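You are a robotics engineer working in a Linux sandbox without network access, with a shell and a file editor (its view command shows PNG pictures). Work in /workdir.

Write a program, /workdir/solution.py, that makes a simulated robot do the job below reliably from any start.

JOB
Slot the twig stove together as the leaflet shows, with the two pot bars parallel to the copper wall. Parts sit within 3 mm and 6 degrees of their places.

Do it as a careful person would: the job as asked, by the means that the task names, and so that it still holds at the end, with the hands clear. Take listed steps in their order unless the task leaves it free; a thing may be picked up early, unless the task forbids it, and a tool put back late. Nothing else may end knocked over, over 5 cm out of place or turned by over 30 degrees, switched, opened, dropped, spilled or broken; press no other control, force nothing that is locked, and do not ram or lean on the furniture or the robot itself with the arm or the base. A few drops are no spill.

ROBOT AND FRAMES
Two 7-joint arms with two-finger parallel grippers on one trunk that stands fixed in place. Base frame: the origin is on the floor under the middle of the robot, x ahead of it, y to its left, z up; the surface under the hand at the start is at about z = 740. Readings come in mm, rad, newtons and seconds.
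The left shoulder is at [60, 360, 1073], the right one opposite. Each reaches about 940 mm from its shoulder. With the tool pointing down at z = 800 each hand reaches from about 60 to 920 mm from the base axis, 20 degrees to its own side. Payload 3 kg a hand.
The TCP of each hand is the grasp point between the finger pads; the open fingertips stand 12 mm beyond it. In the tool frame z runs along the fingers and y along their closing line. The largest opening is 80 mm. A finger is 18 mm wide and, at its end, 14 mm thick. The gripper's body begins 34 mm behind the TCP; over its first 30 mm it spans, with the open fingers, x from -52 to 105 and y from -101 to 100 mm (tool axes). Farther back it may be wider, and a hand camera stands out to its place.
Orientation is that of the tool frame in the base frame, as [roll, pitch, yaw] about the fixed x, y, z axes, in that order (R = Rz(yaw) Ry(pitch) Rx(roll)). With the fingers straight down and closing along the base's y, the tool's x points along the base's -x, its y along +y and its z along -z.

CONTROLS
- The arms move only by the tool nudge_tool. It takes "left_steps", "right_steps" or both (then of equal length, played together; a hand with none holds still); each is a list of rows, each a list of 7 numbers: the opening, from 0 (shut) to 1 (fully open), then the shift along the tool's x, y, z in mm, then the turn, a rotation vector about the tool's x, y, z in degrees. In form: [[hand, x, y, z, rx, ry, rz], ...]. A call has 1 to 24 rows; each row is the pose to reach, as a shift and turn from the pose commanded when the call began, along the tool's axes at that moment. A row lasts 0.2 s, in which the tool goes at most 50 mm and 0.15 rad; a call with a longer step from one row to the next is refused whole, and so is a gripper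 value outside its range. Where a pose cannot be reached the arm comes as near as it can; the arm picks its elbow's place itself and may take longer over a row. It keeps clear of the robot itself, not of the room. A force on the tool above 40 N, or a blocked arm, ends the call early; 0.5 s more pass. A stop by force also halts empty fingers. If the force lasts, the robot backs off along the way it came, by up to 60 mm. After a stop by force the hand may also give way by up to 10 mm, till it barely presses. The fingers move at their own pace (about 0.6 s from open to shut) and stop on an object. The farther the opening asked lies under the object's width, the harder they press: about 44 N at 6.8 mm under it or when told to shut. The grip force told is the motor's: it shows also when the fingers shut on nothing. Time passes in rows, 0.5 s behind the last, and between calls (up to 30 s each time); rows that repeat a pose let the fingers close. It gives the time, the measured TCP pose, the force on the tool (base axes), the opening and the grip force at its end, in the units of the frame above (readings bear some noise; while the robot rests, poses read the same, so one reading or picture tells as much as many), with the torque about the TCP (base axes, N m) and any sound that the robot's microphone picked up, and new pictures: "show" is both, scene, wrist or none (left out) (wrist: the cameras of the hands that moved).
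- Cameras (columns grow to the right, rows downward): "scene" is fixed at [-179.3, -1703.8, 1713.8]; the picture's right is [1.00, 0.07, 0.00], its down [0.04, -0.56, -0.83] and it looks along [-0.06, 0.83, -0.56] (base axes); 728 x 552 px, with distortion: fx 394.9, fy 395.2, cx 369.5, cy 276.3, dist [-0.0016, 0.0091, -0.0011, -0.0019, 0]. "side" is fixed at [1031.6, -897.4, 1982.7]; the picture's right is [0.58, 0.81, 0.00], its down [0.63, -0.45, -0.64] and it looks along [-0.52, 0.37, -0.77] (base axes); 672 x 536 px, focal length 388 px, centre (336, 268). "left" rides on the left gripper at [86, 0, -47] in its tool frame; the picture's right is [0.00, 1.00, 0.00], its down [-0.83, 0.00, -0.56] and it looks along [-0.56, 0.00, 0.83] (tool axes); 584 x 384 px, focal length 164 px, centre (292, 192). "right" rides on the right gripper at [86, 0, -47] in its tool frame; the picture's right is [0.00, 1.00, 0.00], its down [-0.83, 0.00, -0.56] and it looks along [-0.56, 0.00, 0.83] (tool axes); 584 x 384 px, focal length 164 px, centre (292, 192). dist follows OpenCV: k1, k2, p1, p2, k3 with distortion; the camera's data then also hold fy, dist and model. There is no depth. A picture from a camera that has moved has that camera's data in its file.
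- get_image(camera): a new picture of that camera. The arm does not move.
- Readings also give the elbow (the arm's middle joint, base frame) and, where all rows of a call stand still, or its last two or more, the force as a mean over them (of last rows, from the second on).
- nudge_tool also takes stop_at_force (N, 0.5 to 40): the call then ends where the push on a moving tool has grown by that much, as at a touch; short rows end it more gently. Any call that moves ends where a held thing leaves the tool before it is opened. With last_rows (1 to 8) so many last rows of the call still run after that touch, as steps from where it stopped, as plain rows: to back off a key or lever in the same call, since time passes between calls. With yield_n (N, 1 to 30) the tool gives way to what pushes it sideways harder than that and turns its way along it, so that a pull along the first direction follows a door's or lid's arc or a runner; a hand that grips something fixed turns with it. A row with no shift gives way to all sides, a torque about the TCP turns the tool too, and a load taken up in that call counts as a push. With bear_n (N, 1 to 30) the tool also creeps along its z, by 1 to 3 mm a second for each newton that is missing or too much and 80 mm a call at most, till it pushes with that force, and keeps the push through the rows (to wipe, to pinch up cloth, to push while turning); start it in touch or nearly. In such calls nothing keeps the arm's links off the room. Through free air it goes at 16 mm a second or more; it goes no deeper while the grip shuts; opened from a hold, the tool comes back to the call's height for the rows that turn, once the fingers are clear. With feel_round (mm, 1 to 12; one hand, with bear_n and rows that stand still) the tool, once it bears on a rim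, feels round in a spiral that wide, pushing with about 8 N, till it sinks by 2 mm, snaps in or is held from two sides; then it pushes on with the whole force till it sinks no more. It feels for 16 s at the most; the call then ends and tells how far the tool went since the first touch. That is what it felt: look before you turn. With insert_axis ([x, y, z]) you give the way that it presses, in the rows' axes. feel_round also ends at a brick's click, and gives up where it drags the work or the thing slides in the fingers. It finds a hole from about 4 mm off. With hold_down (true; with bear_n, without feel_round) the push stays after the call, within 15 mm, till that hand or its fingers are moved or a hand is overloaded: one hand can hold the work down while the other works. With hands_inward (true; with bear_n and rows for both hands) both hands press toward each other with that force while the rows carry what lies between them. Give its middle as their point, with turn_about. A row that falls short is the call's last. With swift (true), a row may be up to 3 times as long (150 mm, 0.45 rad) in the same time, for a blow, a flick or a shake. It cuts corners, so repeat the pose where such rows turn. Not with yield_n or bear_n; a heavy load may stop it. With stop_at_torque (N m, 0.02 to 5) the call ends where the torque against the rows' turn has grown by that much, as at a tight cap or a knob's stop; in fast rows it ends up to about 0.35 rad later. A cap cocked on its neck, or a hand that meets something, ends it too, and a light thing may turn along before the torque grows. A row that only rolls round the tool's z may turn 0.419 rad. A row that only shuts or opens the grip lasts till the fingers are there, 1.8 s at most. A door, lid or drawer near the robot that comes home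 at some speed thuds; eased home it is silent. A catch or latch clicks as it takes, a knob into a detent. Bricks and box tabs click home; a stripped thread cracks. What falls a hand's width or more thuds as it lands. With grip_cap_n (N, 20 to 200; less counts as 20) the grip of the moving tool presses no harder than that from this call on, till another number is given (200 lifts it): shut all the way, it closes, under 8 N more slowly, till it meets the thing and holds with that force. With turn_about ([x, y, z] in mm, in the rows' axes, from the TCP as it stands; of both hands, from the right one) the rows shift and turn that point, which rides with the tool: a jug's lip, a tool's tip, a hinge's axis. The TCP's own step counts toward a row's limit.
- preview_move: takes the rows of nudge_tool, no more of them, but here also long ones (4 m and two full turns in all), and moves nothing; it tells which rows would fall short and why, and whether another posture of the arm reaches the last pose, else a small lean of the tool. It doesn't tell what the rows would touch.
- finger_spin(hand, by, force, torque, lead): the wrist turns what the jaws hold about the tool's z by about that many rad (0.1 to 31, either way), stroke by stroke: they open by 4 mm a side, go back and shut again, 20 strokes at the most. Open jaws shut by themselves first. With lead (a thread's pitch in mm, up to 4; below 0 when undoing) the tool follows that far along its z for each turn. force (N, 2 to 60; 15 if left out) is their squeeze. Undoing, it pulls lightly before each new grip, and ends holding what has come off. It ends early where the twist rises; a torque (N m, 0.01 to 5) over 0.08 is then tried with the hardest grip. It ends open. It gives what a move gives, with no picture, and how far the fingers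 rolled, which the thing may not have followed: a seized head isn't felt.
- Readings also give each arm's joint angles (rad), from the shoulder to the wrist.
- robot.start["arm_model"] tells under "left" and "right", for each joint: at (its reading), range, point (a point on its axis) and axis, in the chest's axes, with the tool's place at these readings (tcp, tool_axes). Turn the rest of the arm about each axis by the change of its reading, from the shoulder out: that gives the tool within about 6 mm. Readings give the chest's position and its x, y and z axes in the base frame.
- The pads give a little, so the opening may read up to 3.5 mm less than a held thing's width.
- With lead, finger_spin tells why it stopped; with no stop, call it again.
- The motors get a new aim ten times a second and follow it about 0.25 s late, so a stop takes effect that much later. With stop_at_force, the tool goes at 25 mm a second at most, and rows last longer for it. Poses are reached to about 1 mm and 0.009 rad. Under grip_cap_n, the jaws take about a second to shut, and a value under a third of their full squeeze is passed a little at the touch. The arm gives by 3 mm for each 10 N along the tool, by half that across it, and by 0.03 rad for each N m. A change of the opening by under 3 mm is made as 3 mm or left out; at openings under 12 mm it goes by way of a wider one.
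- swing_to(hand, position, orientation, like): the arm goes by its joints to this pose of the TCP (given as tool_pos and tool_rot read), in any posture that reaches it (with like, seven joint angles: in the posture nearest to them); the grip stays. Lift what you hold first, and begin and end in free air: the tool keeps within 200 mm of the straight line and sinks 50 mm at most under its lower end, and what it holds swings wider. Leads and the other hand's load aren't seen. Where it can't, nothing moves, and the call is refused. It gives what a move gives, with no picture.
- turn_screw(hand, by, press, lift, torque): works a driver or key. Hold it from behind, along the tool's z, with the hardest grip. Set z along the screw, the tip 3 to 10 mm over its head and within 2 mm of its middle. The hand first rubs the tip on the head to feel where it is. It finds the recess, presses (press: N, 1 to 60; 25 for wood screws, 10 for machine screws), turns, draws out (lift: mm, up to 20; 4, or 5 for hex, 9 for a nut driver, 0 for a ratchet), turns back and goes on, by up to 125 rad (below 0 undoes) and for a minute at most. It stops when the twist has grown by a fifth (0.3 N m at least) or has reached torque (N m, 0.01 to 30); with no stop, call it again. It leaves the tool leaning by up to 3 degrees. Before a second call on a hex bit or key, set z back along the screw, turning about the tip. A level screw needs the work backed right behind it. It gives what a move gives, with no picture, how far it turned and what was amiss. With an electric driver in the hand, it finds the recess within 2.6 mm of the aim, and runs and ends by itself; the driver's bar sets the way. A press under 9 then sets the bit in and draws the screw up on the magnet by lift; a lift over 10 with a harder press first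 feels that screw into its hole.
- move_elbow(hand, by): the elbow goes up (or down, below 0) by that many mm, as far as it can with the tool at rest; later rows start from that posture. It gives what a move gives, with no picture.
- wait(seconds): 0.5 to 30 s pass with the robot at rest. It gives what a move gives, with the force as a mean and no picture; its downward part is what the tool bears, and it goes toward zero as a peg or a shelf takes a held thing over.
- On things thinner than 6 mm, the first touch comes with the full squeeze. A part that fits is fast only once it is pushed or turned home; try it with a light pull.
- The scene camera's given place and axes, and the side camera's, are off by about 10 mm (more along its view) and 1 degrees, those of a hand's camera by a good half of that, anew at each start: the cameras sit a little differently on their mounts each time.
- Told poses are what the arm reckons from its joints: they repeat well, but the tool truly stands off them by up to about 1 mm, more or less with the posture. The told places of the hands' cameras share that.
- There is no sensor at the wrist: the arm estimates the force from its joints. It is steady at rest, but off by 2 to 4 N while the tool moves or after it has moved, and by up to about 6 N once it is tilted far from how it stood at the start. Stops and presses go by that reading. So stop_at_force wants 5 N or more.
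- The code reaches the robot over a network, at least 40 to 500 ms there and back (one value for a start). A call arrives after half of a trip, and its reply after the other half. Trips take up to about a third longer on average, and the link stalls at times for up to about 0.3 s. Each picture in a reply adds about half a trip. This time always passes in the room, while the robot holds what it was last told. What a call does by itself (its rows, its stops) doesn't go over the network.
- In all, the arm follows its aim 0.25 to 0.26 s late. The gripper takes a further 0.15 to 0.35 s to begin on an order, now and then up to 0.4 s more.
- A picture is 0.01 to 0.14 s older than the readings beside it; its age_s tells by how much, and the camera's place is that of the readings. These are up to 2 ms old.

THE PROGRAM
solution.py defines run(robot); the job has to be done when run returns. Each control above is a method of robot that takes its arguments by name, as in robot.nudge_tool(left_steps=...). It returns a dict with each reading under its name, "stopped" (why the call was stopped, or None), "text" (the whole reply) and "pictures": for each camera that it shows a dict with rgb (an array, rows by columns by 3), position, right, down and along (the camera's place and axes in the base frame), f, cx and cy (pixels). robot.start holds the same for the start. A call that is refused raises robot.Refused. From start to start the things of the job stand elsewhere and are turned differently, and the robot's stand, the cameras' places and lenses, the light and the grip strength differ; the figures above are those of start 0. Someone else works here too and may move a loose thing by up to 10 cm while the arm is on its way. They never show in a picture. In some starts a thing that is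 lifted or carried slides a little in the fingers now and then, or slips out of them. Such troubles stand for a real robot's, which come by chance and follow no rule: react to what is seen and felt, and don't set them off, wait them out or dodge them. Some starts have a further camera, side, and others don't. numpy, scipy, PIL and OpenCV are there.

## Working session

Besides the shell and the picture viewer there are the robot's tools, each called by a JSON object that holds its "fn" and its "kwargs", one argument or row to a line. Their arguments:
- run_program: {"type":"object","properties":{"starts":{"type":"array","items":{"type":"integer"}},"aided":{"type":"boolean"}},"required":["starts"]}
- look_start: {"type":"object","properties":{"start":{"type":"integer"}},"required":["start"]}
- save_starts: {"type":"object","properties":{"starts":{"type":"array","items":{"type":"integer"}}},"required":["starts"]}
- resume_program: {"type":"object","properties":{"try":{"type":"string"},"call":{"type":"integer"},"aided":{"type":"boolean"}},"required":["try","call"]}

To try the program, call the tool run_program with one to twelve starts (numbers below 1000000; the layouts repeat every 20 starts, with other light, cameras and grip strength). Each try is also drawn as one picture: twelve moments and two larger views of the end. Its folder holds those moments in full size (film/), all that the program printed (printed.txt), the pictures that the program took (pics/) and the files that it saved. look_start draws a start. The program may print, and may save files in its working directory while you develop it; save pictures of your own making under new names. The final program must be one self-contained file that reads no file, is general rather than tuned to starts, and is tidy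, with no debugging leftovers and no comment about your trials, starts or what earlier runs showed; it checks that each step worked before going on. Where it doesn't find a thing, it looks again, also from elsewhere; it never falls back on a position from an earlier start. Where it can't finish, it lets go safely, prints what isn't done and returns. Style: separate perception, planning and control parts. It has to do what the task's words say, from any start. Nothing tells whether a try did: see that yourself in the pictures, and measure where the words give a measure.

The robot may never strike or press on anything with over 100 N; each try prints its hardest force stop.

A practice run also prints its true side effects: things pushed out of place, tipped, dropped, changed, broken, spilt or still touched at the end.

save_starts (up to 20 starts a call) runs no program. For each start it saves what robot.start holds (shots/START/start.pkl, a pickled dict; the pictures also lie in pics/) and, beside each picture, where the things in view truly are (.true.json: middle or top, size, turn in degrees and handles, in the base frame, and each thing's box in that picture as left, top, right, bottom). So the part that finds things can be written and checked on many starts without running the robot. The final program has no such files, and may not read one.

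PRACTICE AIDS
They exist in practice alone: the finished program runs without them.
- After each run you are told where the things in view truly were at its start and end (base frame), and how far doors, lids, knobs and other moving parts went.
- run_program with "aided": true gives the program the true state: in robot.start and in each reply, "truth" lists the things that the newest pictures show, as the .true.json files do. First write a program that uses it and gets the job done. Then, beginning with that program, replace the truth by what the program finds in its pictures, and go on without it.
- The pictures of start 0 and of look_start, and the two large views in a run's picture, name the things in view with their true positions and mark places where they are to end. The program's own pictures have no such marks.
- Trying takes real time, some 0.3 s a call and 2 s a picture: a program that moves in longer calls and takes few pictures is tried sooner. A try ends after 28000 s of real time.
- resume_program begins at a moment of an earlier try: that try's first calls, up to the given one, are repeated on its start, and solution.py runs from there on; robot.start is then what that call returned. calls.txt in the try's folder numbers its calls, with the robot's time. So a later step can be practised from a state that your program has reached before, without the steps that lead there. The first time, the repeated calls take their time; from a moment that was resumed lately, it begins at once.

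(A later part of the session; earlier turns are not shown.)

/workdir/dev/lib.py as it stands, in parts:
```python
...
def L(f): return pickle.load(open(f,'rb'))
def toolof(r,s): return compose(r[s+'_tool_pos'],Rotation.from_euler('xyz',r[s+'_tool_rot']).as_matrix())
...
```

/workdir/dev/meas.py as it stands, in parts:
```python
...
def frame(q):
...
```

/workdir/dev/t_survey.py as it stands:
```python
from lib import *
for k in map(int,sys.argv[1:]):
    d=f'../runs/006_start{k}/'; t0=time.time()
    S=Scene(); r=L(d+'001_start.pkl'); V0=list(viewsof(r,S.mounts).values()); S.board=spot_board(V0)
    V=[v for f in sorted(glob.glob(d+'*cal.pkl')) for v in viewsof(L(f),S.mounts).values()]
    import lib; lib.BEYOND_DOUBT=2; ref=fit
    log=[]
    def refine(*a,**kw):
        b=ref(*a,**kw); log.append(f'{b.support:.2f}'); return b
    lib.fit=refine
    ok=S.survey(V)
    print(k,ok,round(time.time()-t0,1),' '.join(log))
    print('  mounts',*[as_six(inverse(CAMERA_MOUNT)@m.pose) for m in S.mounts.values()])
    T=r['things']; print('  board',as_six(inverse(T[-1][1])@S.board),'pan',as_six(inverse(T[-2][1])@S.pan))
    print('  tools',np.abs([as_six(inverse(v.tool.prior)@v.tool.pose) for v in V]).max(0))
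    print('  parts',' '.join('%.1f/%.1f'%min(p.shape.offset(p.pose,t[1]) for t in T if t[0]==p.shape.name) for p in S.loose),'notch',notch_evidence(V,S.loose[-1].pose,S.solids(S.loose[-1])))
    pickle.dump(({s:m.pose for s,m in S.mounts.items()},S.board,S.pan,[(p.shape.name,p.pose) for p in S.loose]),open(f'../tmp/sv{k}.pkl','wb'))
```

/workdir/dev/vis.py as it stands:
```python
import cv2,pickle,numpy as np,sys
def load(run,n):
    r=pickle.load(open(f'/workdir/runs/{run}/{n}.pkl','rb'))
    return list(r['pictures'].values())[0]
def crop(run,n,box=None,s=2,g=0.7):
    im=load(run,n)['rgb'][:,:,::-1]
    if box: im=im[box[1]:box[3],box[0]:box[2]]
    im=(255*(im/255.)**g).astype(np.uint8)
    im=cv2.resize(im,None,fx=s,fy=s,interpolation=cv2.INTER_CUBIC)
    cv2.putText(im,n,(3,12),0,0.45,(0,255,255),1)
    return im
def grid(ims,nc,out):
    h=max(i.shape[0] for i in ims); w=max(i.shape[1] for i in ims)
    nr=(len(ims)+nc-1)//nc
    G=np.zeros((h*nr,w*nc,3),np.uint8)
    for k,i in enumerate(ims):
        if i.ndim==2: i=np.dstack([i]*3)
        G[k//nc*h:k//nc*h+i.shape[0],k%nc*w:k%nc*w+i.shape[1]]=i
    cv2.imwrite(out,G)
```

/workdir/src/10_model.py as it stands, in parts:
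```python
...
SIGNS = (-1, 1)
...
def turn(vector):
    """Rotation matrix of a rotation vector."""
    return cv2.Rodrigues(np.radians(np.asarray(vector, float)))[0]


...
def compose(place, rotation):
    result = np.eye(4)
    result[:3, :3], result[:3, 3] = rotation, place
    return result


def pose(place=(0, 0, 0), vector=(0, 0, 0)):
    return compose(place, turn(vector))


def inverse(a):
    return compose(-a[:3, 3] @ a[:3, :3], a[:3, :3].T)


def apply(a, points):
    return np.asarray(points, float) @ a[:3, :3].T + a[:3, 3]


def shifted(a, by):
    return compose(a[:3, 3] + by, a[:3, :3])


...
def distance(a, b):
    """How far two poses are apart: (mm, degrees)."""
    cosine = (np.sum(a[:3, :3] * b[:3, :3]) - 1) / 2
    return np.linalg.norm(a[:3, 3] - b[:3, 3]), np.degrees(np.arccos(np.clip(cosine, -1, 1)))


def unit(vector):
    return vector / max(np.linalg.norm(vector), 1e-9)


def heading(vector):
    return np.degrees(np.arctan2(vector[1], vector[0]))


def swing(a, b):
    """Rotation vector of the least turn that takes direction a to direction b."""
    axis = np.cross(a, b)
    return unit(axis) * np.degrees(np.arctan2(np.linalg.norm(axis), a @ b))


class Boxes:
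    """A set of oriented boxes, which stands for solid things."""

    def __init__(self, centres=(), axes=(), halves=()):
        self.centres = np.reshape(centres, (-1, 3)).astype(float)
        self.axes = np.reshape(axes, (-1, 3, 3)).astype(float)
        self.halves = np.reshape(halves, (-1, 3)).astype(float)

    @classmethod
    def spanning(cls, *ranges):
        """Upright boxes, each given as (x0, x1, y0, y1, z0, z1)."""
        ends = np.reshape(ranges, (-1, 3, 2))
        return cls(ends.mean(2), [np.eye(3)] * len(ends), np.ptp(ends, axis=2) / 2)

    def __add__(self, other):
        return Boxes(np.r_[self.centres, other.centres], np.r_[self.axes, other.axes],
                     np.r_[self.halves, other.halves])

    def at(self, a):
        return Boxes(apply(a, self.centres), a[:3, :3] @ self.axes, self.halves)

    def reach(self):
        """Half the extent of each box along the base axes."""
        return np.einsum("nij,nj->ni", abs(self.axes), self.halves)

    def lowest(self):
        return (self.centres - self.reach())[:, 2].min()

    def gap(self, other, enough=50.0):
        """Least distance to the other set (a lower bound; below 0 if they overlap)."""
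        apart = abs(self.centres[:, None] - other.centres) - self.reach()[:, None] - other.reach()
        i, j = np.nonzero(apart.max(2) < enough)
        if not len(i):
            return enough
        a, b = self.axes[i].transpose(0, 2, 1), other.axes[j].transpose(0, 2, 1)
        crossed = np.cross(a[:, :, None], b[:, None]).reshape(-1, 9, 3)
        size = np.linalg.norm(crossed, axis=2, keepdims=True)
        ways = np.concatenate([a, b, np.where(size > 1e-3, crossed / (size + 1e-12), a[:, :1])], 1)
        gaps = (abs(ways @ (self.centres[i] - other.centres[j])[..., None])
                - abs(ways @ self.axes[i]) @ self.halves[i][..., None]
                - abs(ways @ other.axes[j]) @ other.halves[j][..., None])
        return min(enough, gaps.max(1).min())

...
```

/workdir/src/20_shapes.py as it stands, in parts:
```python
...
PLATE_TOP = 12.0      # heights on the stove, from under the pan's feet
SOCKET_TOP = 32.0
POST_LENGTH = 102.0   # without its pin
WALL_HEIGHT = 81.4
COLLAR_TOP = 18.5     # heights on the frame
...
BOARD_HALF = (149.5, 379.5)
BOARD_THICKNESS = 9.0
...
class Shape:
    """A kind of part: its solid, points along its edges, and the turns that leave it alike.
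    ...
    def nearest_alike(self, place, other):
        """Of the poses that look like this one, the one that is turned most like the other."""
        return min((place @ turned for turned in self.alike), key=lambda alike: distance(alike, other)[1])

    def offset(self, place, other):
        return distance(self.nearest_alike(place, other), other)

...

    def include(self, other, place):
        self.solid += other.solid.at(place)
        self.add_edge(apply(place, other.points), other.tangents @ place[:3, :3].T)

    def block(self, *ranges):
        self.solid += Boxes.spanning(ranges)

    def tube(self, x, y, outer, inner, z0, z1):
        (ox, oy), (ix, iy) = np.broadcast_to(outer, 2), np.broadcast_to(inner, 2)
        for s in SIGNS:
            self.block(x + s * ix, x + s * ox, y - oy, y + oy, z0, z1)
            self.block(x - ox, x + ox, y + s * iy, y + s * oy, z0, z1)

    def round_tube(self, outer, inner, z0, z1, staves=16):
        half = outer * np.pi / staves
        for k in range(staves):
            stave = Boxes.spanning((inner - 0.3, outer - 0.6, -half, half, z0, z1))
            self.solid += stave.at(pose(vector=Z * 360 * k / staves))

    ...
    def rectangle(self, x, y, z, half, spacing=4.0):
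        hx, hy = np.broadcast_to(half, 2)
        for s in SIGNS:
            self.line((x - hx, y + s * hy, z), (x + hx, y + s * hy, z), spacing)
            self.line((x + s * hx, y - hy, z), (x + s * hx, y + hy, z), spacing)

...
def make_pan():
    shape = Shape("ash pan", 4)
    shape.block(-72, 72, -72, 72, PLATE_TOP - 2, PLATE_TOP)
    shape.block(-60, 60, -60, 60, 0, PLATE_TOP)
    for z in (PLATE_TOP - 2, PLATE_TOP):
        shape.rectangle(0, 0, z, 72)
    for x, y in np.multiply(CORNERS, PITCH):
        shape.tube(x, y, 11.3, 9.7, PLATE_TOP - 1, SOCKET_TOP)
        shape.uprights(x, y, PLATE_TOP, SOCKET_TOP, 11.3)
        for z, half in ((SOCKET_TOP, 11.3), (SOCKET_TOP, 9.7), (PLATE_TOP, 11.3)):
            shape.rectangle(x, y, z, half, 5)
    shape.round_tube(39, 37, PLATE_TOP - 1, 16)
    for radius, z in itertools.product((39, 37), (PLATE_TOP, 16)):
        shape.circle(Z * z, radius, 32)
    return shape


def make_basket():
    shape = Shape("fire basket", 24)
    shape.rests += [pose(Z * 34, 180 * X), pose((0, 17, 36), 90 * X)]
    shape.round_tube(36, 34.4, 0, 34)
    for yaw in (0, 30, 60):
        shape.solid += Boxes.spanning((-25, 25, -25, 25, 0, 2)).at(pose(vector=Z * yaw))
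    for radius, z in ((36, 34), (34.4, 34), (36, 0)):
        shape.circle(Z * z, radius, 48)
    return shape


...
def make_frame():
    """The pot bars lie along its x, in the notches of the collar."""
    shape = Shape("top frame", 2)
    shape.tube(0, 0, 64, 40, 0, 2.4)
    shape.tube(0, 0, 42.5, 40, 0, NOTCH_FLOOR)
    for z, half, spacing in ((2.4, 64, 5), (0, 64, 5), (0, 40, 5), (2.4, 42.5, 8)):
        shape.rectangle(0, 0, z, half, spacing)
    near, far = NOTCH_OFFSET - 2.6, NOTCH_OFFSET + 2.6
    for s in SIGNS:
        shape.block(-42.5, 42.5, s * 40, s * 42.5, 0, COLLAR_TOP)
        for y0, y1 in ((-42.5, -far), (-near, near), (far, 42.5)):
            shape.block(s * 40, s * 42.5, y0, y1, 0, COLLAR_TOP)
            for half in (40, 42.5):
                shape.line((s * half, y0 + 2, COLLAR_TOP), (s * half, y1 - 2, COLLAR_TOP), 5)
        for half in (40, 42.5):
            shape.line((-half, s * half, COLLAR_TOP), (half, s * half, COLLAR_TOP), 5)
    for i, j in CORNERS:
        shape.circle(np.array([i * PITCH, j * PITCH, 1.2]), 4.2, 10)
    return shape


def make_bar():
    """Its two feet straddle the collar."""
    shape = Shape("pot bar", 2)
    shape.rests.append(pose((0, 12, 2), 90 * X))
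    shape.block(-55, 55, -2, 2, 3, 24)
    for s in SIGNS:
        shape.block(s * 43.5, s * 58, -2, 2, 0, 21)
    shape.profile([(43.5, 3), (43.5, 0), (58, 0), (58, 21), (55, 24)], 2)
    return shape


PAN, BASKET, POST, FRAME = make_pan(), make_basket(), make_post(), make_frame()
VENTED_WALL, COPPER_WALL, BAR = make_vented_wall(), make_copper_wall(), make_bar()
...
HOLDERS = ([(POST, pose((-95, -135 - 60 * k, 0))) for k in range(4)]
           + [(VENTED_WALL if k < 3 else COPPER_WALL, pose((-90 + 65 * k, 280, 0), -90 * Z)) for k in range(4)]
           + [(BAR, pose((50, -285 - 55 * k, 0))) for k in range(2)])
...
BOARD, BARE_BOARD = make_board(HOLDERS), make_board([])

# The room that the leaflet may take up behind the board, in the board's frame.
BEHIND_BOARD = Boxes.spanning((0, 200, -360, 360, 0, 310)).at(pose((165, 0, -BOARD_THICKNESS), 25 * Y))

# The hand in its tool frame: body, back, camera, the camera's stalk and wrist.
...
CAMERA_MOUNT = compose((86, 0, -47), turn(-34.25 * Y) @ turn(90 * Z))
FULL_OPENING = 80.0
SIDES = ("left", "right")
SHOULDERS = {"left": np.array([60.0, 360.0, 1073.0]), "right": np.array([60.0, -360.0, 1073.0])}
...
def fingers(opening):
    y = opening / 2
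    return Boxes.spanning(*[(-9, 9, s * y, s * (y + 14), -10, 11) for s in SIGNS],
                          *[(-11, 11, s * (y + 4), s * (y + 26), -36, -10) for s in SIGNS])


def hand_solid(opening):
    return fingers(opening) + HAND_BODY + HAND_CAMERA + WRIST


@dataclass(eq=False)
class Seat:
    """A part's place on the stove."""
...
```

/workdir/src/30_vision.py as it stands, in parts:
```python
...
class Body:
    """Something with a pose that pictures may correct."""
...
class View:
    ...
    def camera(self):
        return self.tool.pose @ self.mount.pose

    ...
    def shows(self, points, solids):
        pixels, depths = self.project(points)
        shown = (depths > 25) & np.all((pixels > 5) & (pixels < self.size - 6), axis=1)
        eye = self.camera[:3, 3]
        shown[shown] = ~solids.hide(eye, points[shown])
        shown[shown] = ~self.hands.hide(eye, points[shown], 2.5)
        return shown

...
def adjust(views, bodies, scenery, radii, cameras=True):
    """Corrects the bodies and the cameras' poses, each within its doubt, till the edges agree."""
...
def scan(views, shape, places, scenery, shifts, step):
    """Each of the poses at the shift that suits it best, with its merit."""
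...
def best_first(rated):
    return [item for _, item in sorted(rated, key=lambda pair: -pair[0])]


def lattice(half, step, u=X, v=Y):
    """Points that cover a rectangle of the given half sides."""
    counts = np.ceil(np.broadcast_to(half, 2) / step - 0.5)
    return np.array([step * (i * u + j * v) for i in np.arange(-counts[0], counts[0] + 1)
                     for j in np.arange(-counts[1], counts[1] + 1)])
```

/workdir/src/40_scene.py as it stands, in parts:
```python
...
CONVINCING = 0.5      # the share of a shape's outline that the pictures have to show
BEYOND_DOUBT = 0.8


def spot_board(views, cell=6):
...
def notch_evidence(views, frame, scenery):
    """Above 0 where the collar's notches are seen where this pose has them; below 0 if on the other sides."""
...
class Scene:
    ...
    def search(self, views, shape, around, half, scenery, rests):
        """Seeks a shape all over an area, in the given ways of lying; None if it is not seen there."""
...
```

```bash
cd /workdir && python - <<'E'
s=open('src/20_shapes.py').read()
for a,b in [("WALL_HEIGHT = 81.4","WALL_HEIGHT = 81.0\nBAR_HEIGHT = 23.4"),
("for z in (PLATE_TOP - 2, PLATE_TOP):\n        shape.rectangle(0, 0, z, 72)","for z in (PLATE_TOP - 1.8, PLATE_TOP - 0.6):\n        shape.rectangle(0, 0, z, 72.1)"),
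("11.3","11.2"),("((SOCKET_TOP, 11.2),","((SOCKET_TOP - 0.3, 11.2),"),
("itertools.product((39, 37), (PLATE_TOP, 16))","itertools.product((38.8, 37.2), (PLATE_TOP, 16))"),
("((36, 34), (34.4, 34), (36, 0))","((35.8, 33.6), (34.4, 33.6), (35.8, 0.3))"),("round_tube(36, 34.4, 0, 34)","round_tube(35.8, 34.4, 0, 33.6)"),
("49.5","49.3"),("46.5","46.4"),
("shape.tube(0, 0, 64, 40, 0, 2.4)","shape.tube(0, 0, 63.85, 40, 0.4, 2.4)"),
("((2.4, 64, 5), (0, 64, 5), (0, 40, 5), (2.4, 42.5, 8))","((2.4, 63.85, 5), (0.4, 63.85, 5), (0.4, 40, 5), (3.1, 42.5, 8))"),
("shape.block(-55, 55, -2, 2, 3, 24)","shape.block(-55, 55, -2, 2, 3, BAR_HEIGHT)"),("-2, 2, 0, 21)","-2, 2, 0, BAR_HEIGHT - 3)"),("(58, 21), (55, 24)]","(58, BAR_HEIGHT - 3), (55, BAR_HEIGHT)]"),
('''# The room that the leaflet may take up behind the board, in the board's frame.
BEHIND_BOARD = Boxes.spanning((0, 200, -360, 360, 0, 310)).at(pose((165, 0, -BOARD_THICKNESS), 25 * Y))
''','''# What the arms keep out of, in the board's frame: the board, the table, all beyond
# the table's ends, and the room that the leaflet may take up behind the board.
SURROUNDINGS = (Boxes.spanning((-150, 150, -380, 380, -40, 0), (-215, 400, -570, 570, -60, -BOARD_THICKNESS),
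                               *[(-1200, 600, s * 580, s * 900, -700, 900) for s in SIGNS])
                + Boxes.spanning((0, 200, -360, 360, 0, 310)).at(pose((165, 0, -BOARD_THICKNESS), 25 * Y)))
''')]:
    assert a in s,a; s=s.replace(a,b)
open('src/20_shapes.py','w').write(s)
s=open('src/10_model.py').read()
s=s.replace('''    def __add__''','''    @classmethod
    def beam(cls, a, b, half):
        """A square beam from one point to another, with one pair of faces upright."""
        side = unit(np.cross(Z, b - a))
        return cls((a + b) / 2, np.c_[unit(b - a), side, np.cross(unit(b - a), side)],
                   (np.linalg.norm(b - a) / 2, half, half))

    def __add__''').replace('''    def gap(''','''    def highest(self):
        return (self.centres + self.reach())[:, 2].max()

    def gap(''')
s=s.replace('''def heading(''','''def square_to(vector, axis):
    """The direction of what is left of a vector without its part along the axis."""
    return unit(vector - axis * (vector @ axis))


def wrap(angle):
    return (angle + 180) % 360 - 180


def heading(''')
open('src/10_model.py','w').write(s)
s=open('src/40_scene.py').read()
s=s[:s.index('@dataclass(eq=False)\nclass Part')]+'''def search(views, shape, around, half, scenery, rests):
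    """Seeks a shape all over an area, in the given ways of lying; None if it is not seen there."""
    step, tile = 6, 102
    rated = []
    for middle in apply(around, lattice(half, tile)):
        nearest = best_first((view.shows(middle + lattice(tile / 2, 20) + 20 * Z, scenery).mean()
                              / np.linalg.norm(view.camera[:3, 3] - middle), view) for view in views)[:2]
        places = [shifted(lying, middle) for rest in rests for lying in shape.headings(rest, step)]
        rated += scan(nearest, shape, places, Boxes(), lattice(tile / 2, step), step)
    tried, best = [], None
    for place in best_first(rated)[:200]:
        if all(shape.mismatch(place, other) > 12 for other in tried) and shape.solid.at(place).gap(scenery) > -6:
            tried.append(place)
            body = fit(views, shape, place, ANYHOW, scenery, (8, 6) + COARSE_TO_FINE)
            if body.solid.gap(scenery) > -3 and body.support > (best.support if best else CONVINCING):
                best = body
            if len(tried) == 8 or (best and best.support > BEYOND_DOUBT):
                break
    return best


@dataclass(eq=False)
class Part:
    shape: Shape
    pose: np.ndarray    # where it was last seen


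class Scene:
    """What the hand cameras have found out about the board, the stove and the loose parts."""

    def __init__(self):
        self.mounts = {side: Body(CAMERA_MOUNT, AS_MOUNTED) for side in SIDES}
        self.board = self.pan = None
        self.loose = []
        self.filled = []

    @property
    def stove(self):
        shape = Shape("stove")
        shape.include(PAN, pose())
        for seat in self.filled:
            shape.include(seat.shape, seat.pose)
        return shape

    def loose_solids(self, without=None):
        return sum((part.shape.solid.at(part.pose) for part in self.loose if part is not without), Boxes())

    def solids(self, without=None):
        return BOARD.solid.at(self.board) + self.stove.solid.at(self.pan) + self.loose_solids(without)

    def on_board(self, place):
        return pose((*place[:2, 3], self.board[2, 3]), Z * heading(place[:3, 0]))

    def survey(self, views):
        """Finds the whole kit and calibrates the cameras on it.  Tells whether that worked."""
        board = Body(self.board, (20, 20, 0.5, 0.05, 0.05, 3), BARE_BOARD)
        adjust(views, [board], Boxes(), (16, 12, 8, 5, 3))
        self.loose = [Part(shape, board.pose @ place) for shape, place in HOLDERS]
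        board.shape = BOARD
        adjust(views, [board], self.loose_solids(), COARSE_TO_FINE)
        bodies = [board]
        for shape in (PAN, FRAME, BASKET):
            scenery = sum((body.solid for body in bodies), self.loose_solids())
            found = search(views, shape, board.pose, np.add(BOARD_HALF, 40), scenery, shape.upright_rests)
            if board.support < CONVINCING or not found:
                return False
            bodies.append(Body(shape.nearest_alike(found.pose, board.pose), ANYHOW, shape))
        adjust(views, bodies, self.loose_solids(), FINE)
        self.mounts = {side: Body(mount.pose, CERTAIN) for side, mount in self.mounts.items()}
        self.board = board.pose
        self.pan = self.on_board(bodies[1].pose)
        self.loose += [Part(body.shape, body.pose) for body in bodies[2:]]
        self.turn_by_notches(views, self.loose[-2])
        return True

    def turn_by_notches(self, views, part):
        if part.shape is FRAME and notch_evidence(views, part.pose, self.solids(part)) < -NOTCHES_SEEN:
            part.pose = part.pose @ pose(vector=90 * Z)

    def take_bearings(self, views):
        """Corrects the views' poses by the board and the stove.  Tells whether the stove is where it was."""
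        stove = Body(self.pan, LYING_FLAT, self.stove)
        adjust(views, [Body(self.board, CERTAIN, BOARD), stove], self.loose_solids(), COARSE_TO_FINE[1:])
        if stove.support > CONVINCING and stove.in_view > WELL_IN_VIEW:
            self.pan = self.on_board(stove.pose)
        return stove.support > CONVINCING or stove.in_view <= WELL_IN_VIEW

    def find_stove(self, views):
        stove = self.stove
        stove.alike = PAN.alike
        found = search(views, stove, self.pan, 150, BOARD.solid.at(self.board), stove.rests)
        if found:
            self.pan = self.on_board(PAN.nearest_alike(found.pose, self.pan))
        return bool(found) and self.take_bearings(views)

    def confirm(self, views, part):
        """Measures a part where it was last seen.  Tells whether it is still there."""
        doubt = ANYHOW if part.shape in (BASKET, FRAME) else IN_A_SLOT
        body = fit(views, part.shape, part.pose, doubt, self.solids(part))
        if body.support > CONVINCING:
            part.pose = body.pose
            self.turn_by_notches(views, part)
        return body.support > CONVINCING

    def find(self, views, part, around, half):
        """Seeks a part that has moved, first upright and then fallen over."""
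        for rests in (part.shape.upright_rests, part.shape.rests[1:]):
            found = search(views, part.shape, self.on_board(around), half, self.solids(part), rests)
            if found:
                part.pose = found.pose
                self.turn_by_notches(views, part)
                return True
        return False

    def measure_held(self, views, part, tool):
        """Measures a part that may have slid or turned between the fingers.  Tells whether it was seen."""
        closing = abs(tool[:3, 1] @ part.pose[:3, :3])
        doubt, scenery = np.r_[3 - 2.3 * closing, 0.8 + 3 * closing], self.solids(part)
        body = fit(views, part.shape, part.pose, doubt, scenery)
        turned = [tool @ pose(vector=Y * angle) @ inverse(tool) @ part.pose for angle in range(-24, 25, 2)]
        for place in best_first(scan(views, part.shape, turned, scenery, lattice(12, 1.5, *tool[:3, 0:3:2].T), 1.5))[:1]:
            slid = fit(views, part.shape, place, doubt, scenery)
            if slid.support > body.support + 0.03:
                body = slid
        if body.support > CONVINCING:
            part.pose = body.pose
        return body.support > CONVINCING


'''
s=s.replace("BEYOND_DOUBT = 0.8","BEYOND_DOUBT = 0.8\nWELL_IN_VIEW = 80     # outline points\nNOTCHES_SEEN = 10.0")
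open('src/40_scene.py','w').write(s)
s=open('src/20_shapes.py').read()
a=s.index("    def offset(self"); b=s.index("    def include(self")
s=s[:a]+'''    def mismatch(self, place, other):
        """The farthest that any point of the shape is moved between two poses."""
        moves = apply(self.nearest_alike(place, other), self.points) - apply(other, self.points)
        return np.linalg.norm(moves, axis=1).max()

    @property
    def upright_rests(self):
        """Standing on the board; the basket also stands aslant over the board's edge."""
        return self.rests[:1] + [pose(vector=14 * Y)] * (self is BASKET)

    def headings(self, rest, step):
        """A way of lying, turned to every heading that looks different; no point moves by over a step."""
        repeats = sum(np.allclose((rest @ turned)[2, :3], rest[2, :3], atol=1e-6) for turned in self.alike)
        count = np.ceil(24 / repeats * self.mismatch(pose(vector=15 * Z) @ rest, rest) / step / 1.5)
        return [pose(vector=Z * yaw) @ rest for yaw in np.arange(0, 360 / repeats, 360 / repeats / max(count, 1))]

'''+s[b:]
open('src/20_shapes.py','w').write(s)
E
cat > src/50_plan.py <<'E'
# =============================================================================
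# Planning: what the arms can reach, and the ways between poses
# =============================================================================

POINTING_DOWN = np.diag([-1.0, 1.0, -1.0])
UPPER_ARM, FOREARM, FOREARM_KINK = 326.6, 392.8, 12.1
WRIST_BACK, WRIST_ASIDE = 207.0, 88.0    # from the TCP to the wrist's middle
FULL_STRETCH = 716.0
ROLL_MIDDLE = {"left": -45, "right": 45}
ROLL_RANGE = 150
HEADROOM = 16.0


class Posture:
    """How an arm stands, elbow up, with its tool at a pose."""

    def __init__(self, side, tool):
        self.tool, axis = tool, tool[:3, 2]
        self.flange = tool[:3, 3] - WRIST_BACK * axis
        outward = square_to(self.flange - SHOULDERS[side], axis)
        self.wrist = self.flange - WRIST_ASIDE * outward
        line = self.wrist - SHOULDERS[side]
        self.stretch = np.linalg.norm(line)
        ahead, up = unit(line), square_to(Z, unit(line))
        dip = np.arccos(min(1, (self.stretch ** 2 + FOREARM ** 2 - UPPER_ARM ** 2) / (2 * self.stretch * FOREARM)))
        self.elbow = self.wrist - FOREARM * (np.cos(dip) * ahead - np.sin(dip) * up)
        forearm = turn(np.cross(up, ahead) * FOREARM_KINK) @ unit(self.wrist - self.elbow)
        self.bend = np.linalg.norm(swing(forearm, axis)) * np.sign(forearm @ outward)
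        zero = unit(square_to(forearm, axis) + outward)
        self.roll = wrap(np.degrees(np.arctan2(-zero @ tool[:3, 1], -zero @ tool[:3, 0])) - ROLL_MIDDLE[side])
        self.lean = swing(-Z, axis)
        about = heading(line) + ROLL_MIDDLE[side] + self.roll
        self.yaw = about + wrap(heading(turn(-self.lean) @ -tool[:3, 0]) - about)

    @property
    def strain(self):
        """A cost that grows toward the arm's limits; infinite beyond them."""
        if not (270 < self.stretch < FULL_STRETCH and abs(self.roll) < ROLL_RANGE and 5 < self.bend < 150):
            return np.inf
        excess = np.array([self.stretch - 670, 400 - self.stretch, abs(self.roll) - 110, 30 - self.bend])
        return np.maximum(excess, 0) @ (0.8, 0.1, 0.4, 1.5)

    def solid(self, opening):
        middle = (self.elbow + self.wrist) / 2
        return (hand_solid(opening).at(self.tool) + Boxes.beam(2 * self.wrist - self.flange, self.flange, 50)
                + Boxes.beam(middle, self.wrist, 65) + Boxes.beam(self.elbow, middle, 90))


def pointing(place, yaw, pitch=0):
    """A tool pose: fingers down, camera looking toward the heading, pitched up toward it."""
    return compose(place, turn(Z * yaw) @ turn(-Y * pitch) @ POINTING_DOWN)


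def drawn_in(side, tool):
    """The pose, moved toward the shoulder as far as is needed to bring it into reach."""
    back = unit((SHOULDERS[side] - tool[:3, 3]) * (1, 1, 0))
    return shifted(tool, 1.1 * back * max(0, Posture(side, tool).stretch - FULL_STRETCH + 1))


def leg(side, a, b, pace):
    """Poses from a to b, a row apart, turning the way round that the wrist allows."""
    first, last = Posture(side, a), Posture(side, b)
    yaw, lean = last.yaw - first.yaw, last.lean - first.lean
    if distance(a, b)[1] < 20:
        yaw = wrap(yaw)
    rows = int(max(distance(a, b)[0] / pace, np.hypot(yaw, np.linalg.norm(lean)) / 7)) + 1
    return [compose(a[:3, 3] + share * (b[:3, 3] - a[:3, 3]),
                    turn(first.lean + share * lean) @ turn(Z * (first.yaw + share * yaw)) @ POINTING_DOWN)
            for share in np.arange(1, rows + 1) / rows]


def route(side, start, goal, load, ceiling, pace):
    """Up, across above everything, and down.  The load is all that moves, in the tool's frame."""
    def raised(tool):
        return drawn_in(side, shifted(tool, Z * max(0, ceiling - load.at(tool).lowest())))

    across = [raised(tool) for tool in leg(side, raised(start), raised(goal), pace)]
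    rise, fall = leg(side, start, raised(start), pace), leg(side, across[-1], goal, pace)
    return rise + rise[-1:] + across + across[-1:] + fall


# =============================================================================
# Planning: grips, and places to look from
# =============================================================================

@dataclass(eq=False)
class Grip:
    pose: np.ndarray    # the tool's, in the part's frame
    width: float
    cost: float

    def opening(self, play):
        return min(FULL_OPENING, self.width + 2 * play)


def grips_at(place, width, tilts, yaw=0, cost=0, rise=0):
    """Grips from above, tilted about the closing line.  Rise keeps a tilted finger's corner as high."""
    return [Grip(pointing(place + Z * rise * abs(tilt) / 90, yaw, tilt), width, cost + abs(tilt)) for tilt in tilts]


TILTS = range(-40, 41, 10)
WALL_GRIPS = grips_at((0, 0, WALL_HEIGHT - 9), 2, TILTS)
GRIPS = {
    BASKET: grips_at((0, 0, 24), 72, TILTS),
    POST: grips_at((0, 0, 88), 16, range(-60, 61, 10)),
    VENTED_WALL: WALL_GRIPS,
    COPPER_WALL: WALL_GRIPS,
    FRAME: [grip for yaw in (0, 90) for s in SIGNS
            for grip in grips_at(turn(Z * yaw) @ (0, s * 41.25, 17.5), 2.5, TILTS, yaw, rise=9)],
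    BAR: [grip for x in (0, -20, 20) for grip in grips_at((x, 0, 26.5), 4, TILTS, cost=abs(x), rise=6)],
}
PICK_PLAY, RELEASE_PLAY = 9.0, 5.0


@dataclass(eq=False)
class Transfer:
    """How one hand takes a part to its seat."""
    side: str
    part: Part
    seat: Seat
    grip: Grip
    source: np.ndarray    # the part's pose, of those that look alike
    target: np.ndarray    # its pose when seated, in the pan's frame


class Planner:
    def __init__(self, scene):
        self.scene = scene

    def obstacles(self, without=None):
        return self.scene.solids(without) + SURROUNDINGS.at(self.scene.board)

    def ceiling(self, without=None):
        return self.scene.solids(without).highest() + HEADROOM

    def rest_pose(self, side):
        """Over the near side of the board's own end, out of the other arm's way."""
        outward = np.sign(SHOULDERS[side][1])
        return pointing((520, outward * max(300, outward * self.scene.board[1, 3] + 320), 1020), 0)

    def survey_poses(self, side, lap):
        """Looks at the hand's own half of the board, turned and tilted enough to calibrate its camera."""
        outward = np.sign(SHOULDERS[side][1])
        looks = ((-60, 190, 230, -30, 25), (-30, 190, 190, -100, 0), (-30, 230, 190, 45, 0), (-90, 180, 230, -60, -12))
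        return [drawn_in(side, self.scene.board @ pointing((x - 40 * lap, outward * y, z + 30 * lap),
                                                           outward * (yaw - 15 * lap), pitch))
                for x, y, z, yaw, pitch in looks]

    @staticmethod
    def best_hold(side, shape, place, grip, lift, play, obstacles):
        """The cheapest of a part's alike poses for this grip, and its cost."""
        rated = []
        for alike in (place @ turned for turned in shape.alike):
            tool = alike @ grip.pose
            if tool[2, 2] < 0.1:
                low, high = Posture(side, tool), Posture(side, shifted(tool, Z * lift))
                rated.append((max(low.strain, high.strain) + 0.03 * abs(low.yaw), alike, low))
        best = np.inf, None
        for cost, alike, posture in sorted(rated, key=lambda item: item[0]):
            if cost >= best[0]:
                break
            body_gap = posture.solid(None).gap(obstacles, 15)
            finger_gap = fingers(grip.opening(play)).at(posture.tool).gap(obstacles, 4)
            if body_gap > 2 and finger_gap > -1:
                best = min(best, (cost + 15 - body_gap + 3 * (4 - finger_gap), alike), key=lambda item: item[0])
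        return best

    def transfer(self, seat, parts):
        """The easiest way to bring one of the parts to the seat; None if no hand can."""
        pan, rated = self.scene.pan, []
        around = {part: self.obstacles(part) for part in parts}
        for side, grip in itertools.product(SIDES, GRIPS[seat.shape]):
            placing, target = self.best_hold(side, seat.shape, pan @ seat.pose, grip, seat.depth + HEADROOM,
                                             RELEASE_PLAY, around[parts[0]])
            for part in parts if placing < np.inf else ():
                picking, source = self.best_hold(side, part.shape, part.pose, grip, 50, PICK_PLAY, around[part])
                crossing = max(0, (pan[1, 3] - part.pose[1, 3]) * np.sign(SHOULDERS[side][1]))
                if picking < np.inf:
                    rated.append((-(grip.cost + picking + placing + 0.08 * crossing),
                                  Transfer(side, part, seat, grip, source, inverse(pan) @ target)))
        return next(iter(best_first(rated)), None)

    def lookouts(self, side, point, across, near):
        """Poses from which a hand's camera sees a point, best first: close by and looking along across."""
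        obstacles, bearing, rated = self.obstacles(), heading(point - SHOULDERS[side]), []
        height = max(point[2] + 90, self.scene.board[2, 3] + 195)
        for yaw, away in itertools.product(bearing + np.arange(-75, 76, 15), range(210, 391, 30)):
            way = turn(Z * yaw) @ X
            tool = pointing((*(point - away * way)[:2], height), yaw, 15) @ pose(-CAMERA_MOUNT[:3, 3])
            posture = Posture(side, tool)
            if posture.strain < np.inf and posture.solid(FULL_OPENING).gap(obstacles) > 20:
                rated.append((-away - 150 * (1 - abs(way @ across)) - 3 * posture.strain
                              - 0.1 * distance(tool, near)[0], tool))
        return best_first(rated)


E
sed -i 's/    return fingers(opening) + HAND_BODY + HAND_CAMERA + WRIST/    return HAND_BODY + HAND_CAMERA + WRIST + (Boxes() if opening is None else fingers(opening))/' src/20_shapes.py
cat > dev/t1.py <<'E'
from lib import *
E=[]
for f in sorted(glob.glob('../runs/006_start*/0*.pkl')):
    r=L(f)
    for s in SIDES:
        T=toolof(r,s); p=Posture(s,T); q=np.degrees(r[s+'_joint angles'])
        roll=(-q[6] if s=='right' else q[6])-ROLL_MIDDLE[s]
        assert distance(leg(s,T,T,30)[-1],T)[1]<.01
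        E.append([wrap(p.roll-roll),p.bend-q[5],np.linalg.norm(p.elbow-r[s+'_elbow']),q[2],q[5],np.linalg.norm(p.lean),p.stretch])
E=np.array(E); print(np.percentile(abs(E),[50,90,99],axis=0)); print(E[np.argsort(-abs(E[:,0]))[:8]])
print([(s.name,[len(s.headings(r,6)) for r in s.upright_rests+s.rests[1:]]) for s in GRIPS])
E
cd dev; python t1.py; sed -i 's/p.shape.offset(p.pose,t\[1\])/distance(p.shape.nearest_alike(p.pose,t[1]),t[1])/; s/S.loose\[-1\]/S.loose[-2]/g' t_survey.py; export OMP_NUM_THREADS=1 OPENBLAS_NUM_THREADS=1; (python t_survey.py 2 5 8 > ../tmp/o1 2>&1 & python t_survey.py 15 17 19 > ../tmp/o2 2>&1; wait; cat ../tmp/o1 ../tmp/o2)
```

```text
[[  6.97   0.53  30.57  13.12  54.37   0.24 462.64]
 [ 13.86   2.24  66.79  24.68  58.89  29.91 652.25]
 [ 82.3    5.35 119.35  48.63  69.29  35.08 700.91]]
[[133.72  -1.11  16.2    2.52  -7.51  34.78 327.35]
 [ 95.05   0.02   3.14  -5.9   -3.61  30.19 313.81]
 [ 86.67   0.03   2.56  -0.57  -4.98  35.01 397.33]
 [-84.77   0.16   2.76  -0.4   -4.93  34.61 394.65]
 [ 82.84  -0.11   6.68 -11.12  -0.8   29.79 360.89]
 [-81.52  -0.13   3.51   0.17  -5.21  35.01 394.17]
 [-49.12  11.84 173.08  81.02  12.89  29.74 304.02]
 [ 31.85   2.28 125.83 -55.29  30.71  40.11 664.68]]
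[('fire basket', [1, 9, 1, 28]), ('corner post', [2, 39]), ('vented wall', [18, 22]), ('copper wall', [18, 22]), ('top frame', [31]), ('pot bar', [21, 42])]
2 True 20.6 0.87 0.53 0.20 0.75 0.14 0.14 0.24 0.52 0.94 0.97 0.97 0.40 0.94 0.94 0.94 0.45 0.95 0.94 0.95 0.94 0.93 0.59 0.36 0.55
  mounts [-3.01  0.22 -8.83 -0.04  0.41  0.21] [ 0.07  7.76 -3.51 -0.19  0.08 -0.08]
  board [-0.65 -0.17 -0.18 -0.01  0.   -0.03] pan [-0.55 -0.05 -0.18  0.    0.   -0.11]
  tools [0.28 0.24 0.13 0.09 0.05 0.03]
  parts 0.3/0.0 0.3/0.0 0.3/0.0 0.3/0.0 1.2/0.0 1.2/0.0 1.2/0.0 0.3/0.0 0.3/0.0 0.3/0.0 0.8/0.2 0.7/1.6 notch 305.59286821872723
5 True 24.7 0.91 0.33 0.44 0.77 0.63 0.51 0.49 0.30 0.91 0.92 0.92 0.91 0.92 0.91 0.92 0.57 0.83 0.65 0.57 0.81 0.85 0.70 0.62 0.31
  mounts [-1.11  3.96  1.18  0.58  0.05 -0.09] [-2.76  0.05 -3.5   0.28  0.51 -0.15]
  board [-0.09 -0.11  0.07 -0.   -0.03 -0.02] pan [ 0.07  0.1   0.07  0.    0.   -0.07]
  tools [0.31 0.2  0.26 0.13 0.09 0.04]
  parts 2.0/0.1 2.0/0.1 2.0/0.1 2.0/0.1 2.8/0.1 2.8/0.1 2.7/0.1 2.1/0.1 2.0/0.1 2.0/0.1 0.1/0.1 0.2/6.2 notch 157.8270722419339
8 True 27.1 0.96 0.50 0.46 0.17 0.52 0.49 0.34 0.32 0.98 0.98 0.98 0.98 0.98 0.32 0.98 0.53 0.94 0.93 0.94 0.94 0.70 0.94 0.50 0.43
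  mounts [-5.05 -1.4  -1.34  0.25  0.52 -0.39] [ 2.98 -3.96  1.13 -0.06  0.33  0.21]
  board [ 0.26  0.05  0.05  0.01 -0.01 -0.11] pan [ 0.26  0.18  0.05  0.    0.   -0.14]
  tools [0.27 0.3  0.17 0.04 0.06 0.05]
  parts 3.4/0.1 3.4/0.1 3.4/0.1 3.5/0.1 3.7/0.1 3.8/0.1 3.8/0.1 3.4/0.1 3.6/0.1 3.6/0.1 0.3/0.6 0.8/1.1 notch 562.2467093317871
15 True 27.5 0.70 0.16 0.56 0.41 0.51 0.37 0.55 0.50 0.75 0.77 0.77 0.75 0.42 0.40 0.31 0.41 0.73 0.45 0.74 0.51 0.72 0.41 0.30 0.26
  mounts [-8.26  1.03 -5.41 -0.07  0.32 -0.11] [-0.48 -2.48  2.3   0.39  0.01 -0.23]
  board [ 1.24  1.23 -0.37  0.05 -0.02 -0.13] pan [ 1.13  1.19 -0.37  0.    0.   -0.16]
  tools [0.97 2.65 2.76 0.42 0.18 0.49]
  parts 5.1/0.7 5.0/0.7 4.9/0.7 4.9/0.7 7.4/0.7 6.9/0.7 6.5/0.7 7.0/0.7 3.2/0.7 3.2/0.7 1.5/0.2 2.4/5.5 notch 224.0003483827008
17 True 26.3 0.93 0.40 0.29 0.36 0.48 0.56 0.31 0.71 0.98 0.96 0.96 0.98 0.56 0.98 0.35 0.35 0.67 0.71 0.65 0.20 0.37 0.65 0.48 0.40
  mounts [ 1.57 -6.84  7.76 -0.48 -0.94  0.68] [ 3.17 -4.74 -2.57 -0.5   0.6   0.13]
  board [-0.12 -0.25  0.08 -0.02 -0.01  0.02] pan [-0.11 -0.08  0.08  0.    0.    0.01]
  tools [0.11 0.2  0.24 0.04 0.05 0.02]
  parts 0.6/0.0 0.6/0.0 0.6/0.0 0.6/0.0 1.4/0.0 1.4/0.0 1.4/0.0 0.6/0.0 0.6/0.0 0.6/0.0 0.4/0.4 452.9/23.2 notch 100.72349225171268
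19 True 32.3 0.91 0.64 0.50 0.74 0.53 0.34 0.54 0.50 0.98 0.96 0.96 0.57 0.98 0.98 0.96 0.96 0.91 0.91 0.90 0.71 0.90 0.59 0.47 0.63
  mounts [ 7.46 -1.64 -7.3  -0.14  0.15 -0.17] [-0.2   0.29 -5.82  0.13  0.2  -0.1 ]
  board [-0.57 -0.05 -0.09 -0.01  0.01  0.13] pan [-0.62  0.17 -0.09  0.    0.    0.08]
  tools [0.39 0.24 0.35 0.08 0.05 0.02]
  parts 0.5/0.1 0.5/0.1 0.4/0.1 0.4/0.1 1.9/0.1 1.9/0.1 1.9/0.1 0.9/0.1 0.3/0.1 0.3/0.1 0.2/0.2 0.8/5.4 notch 495.96952253699993
```

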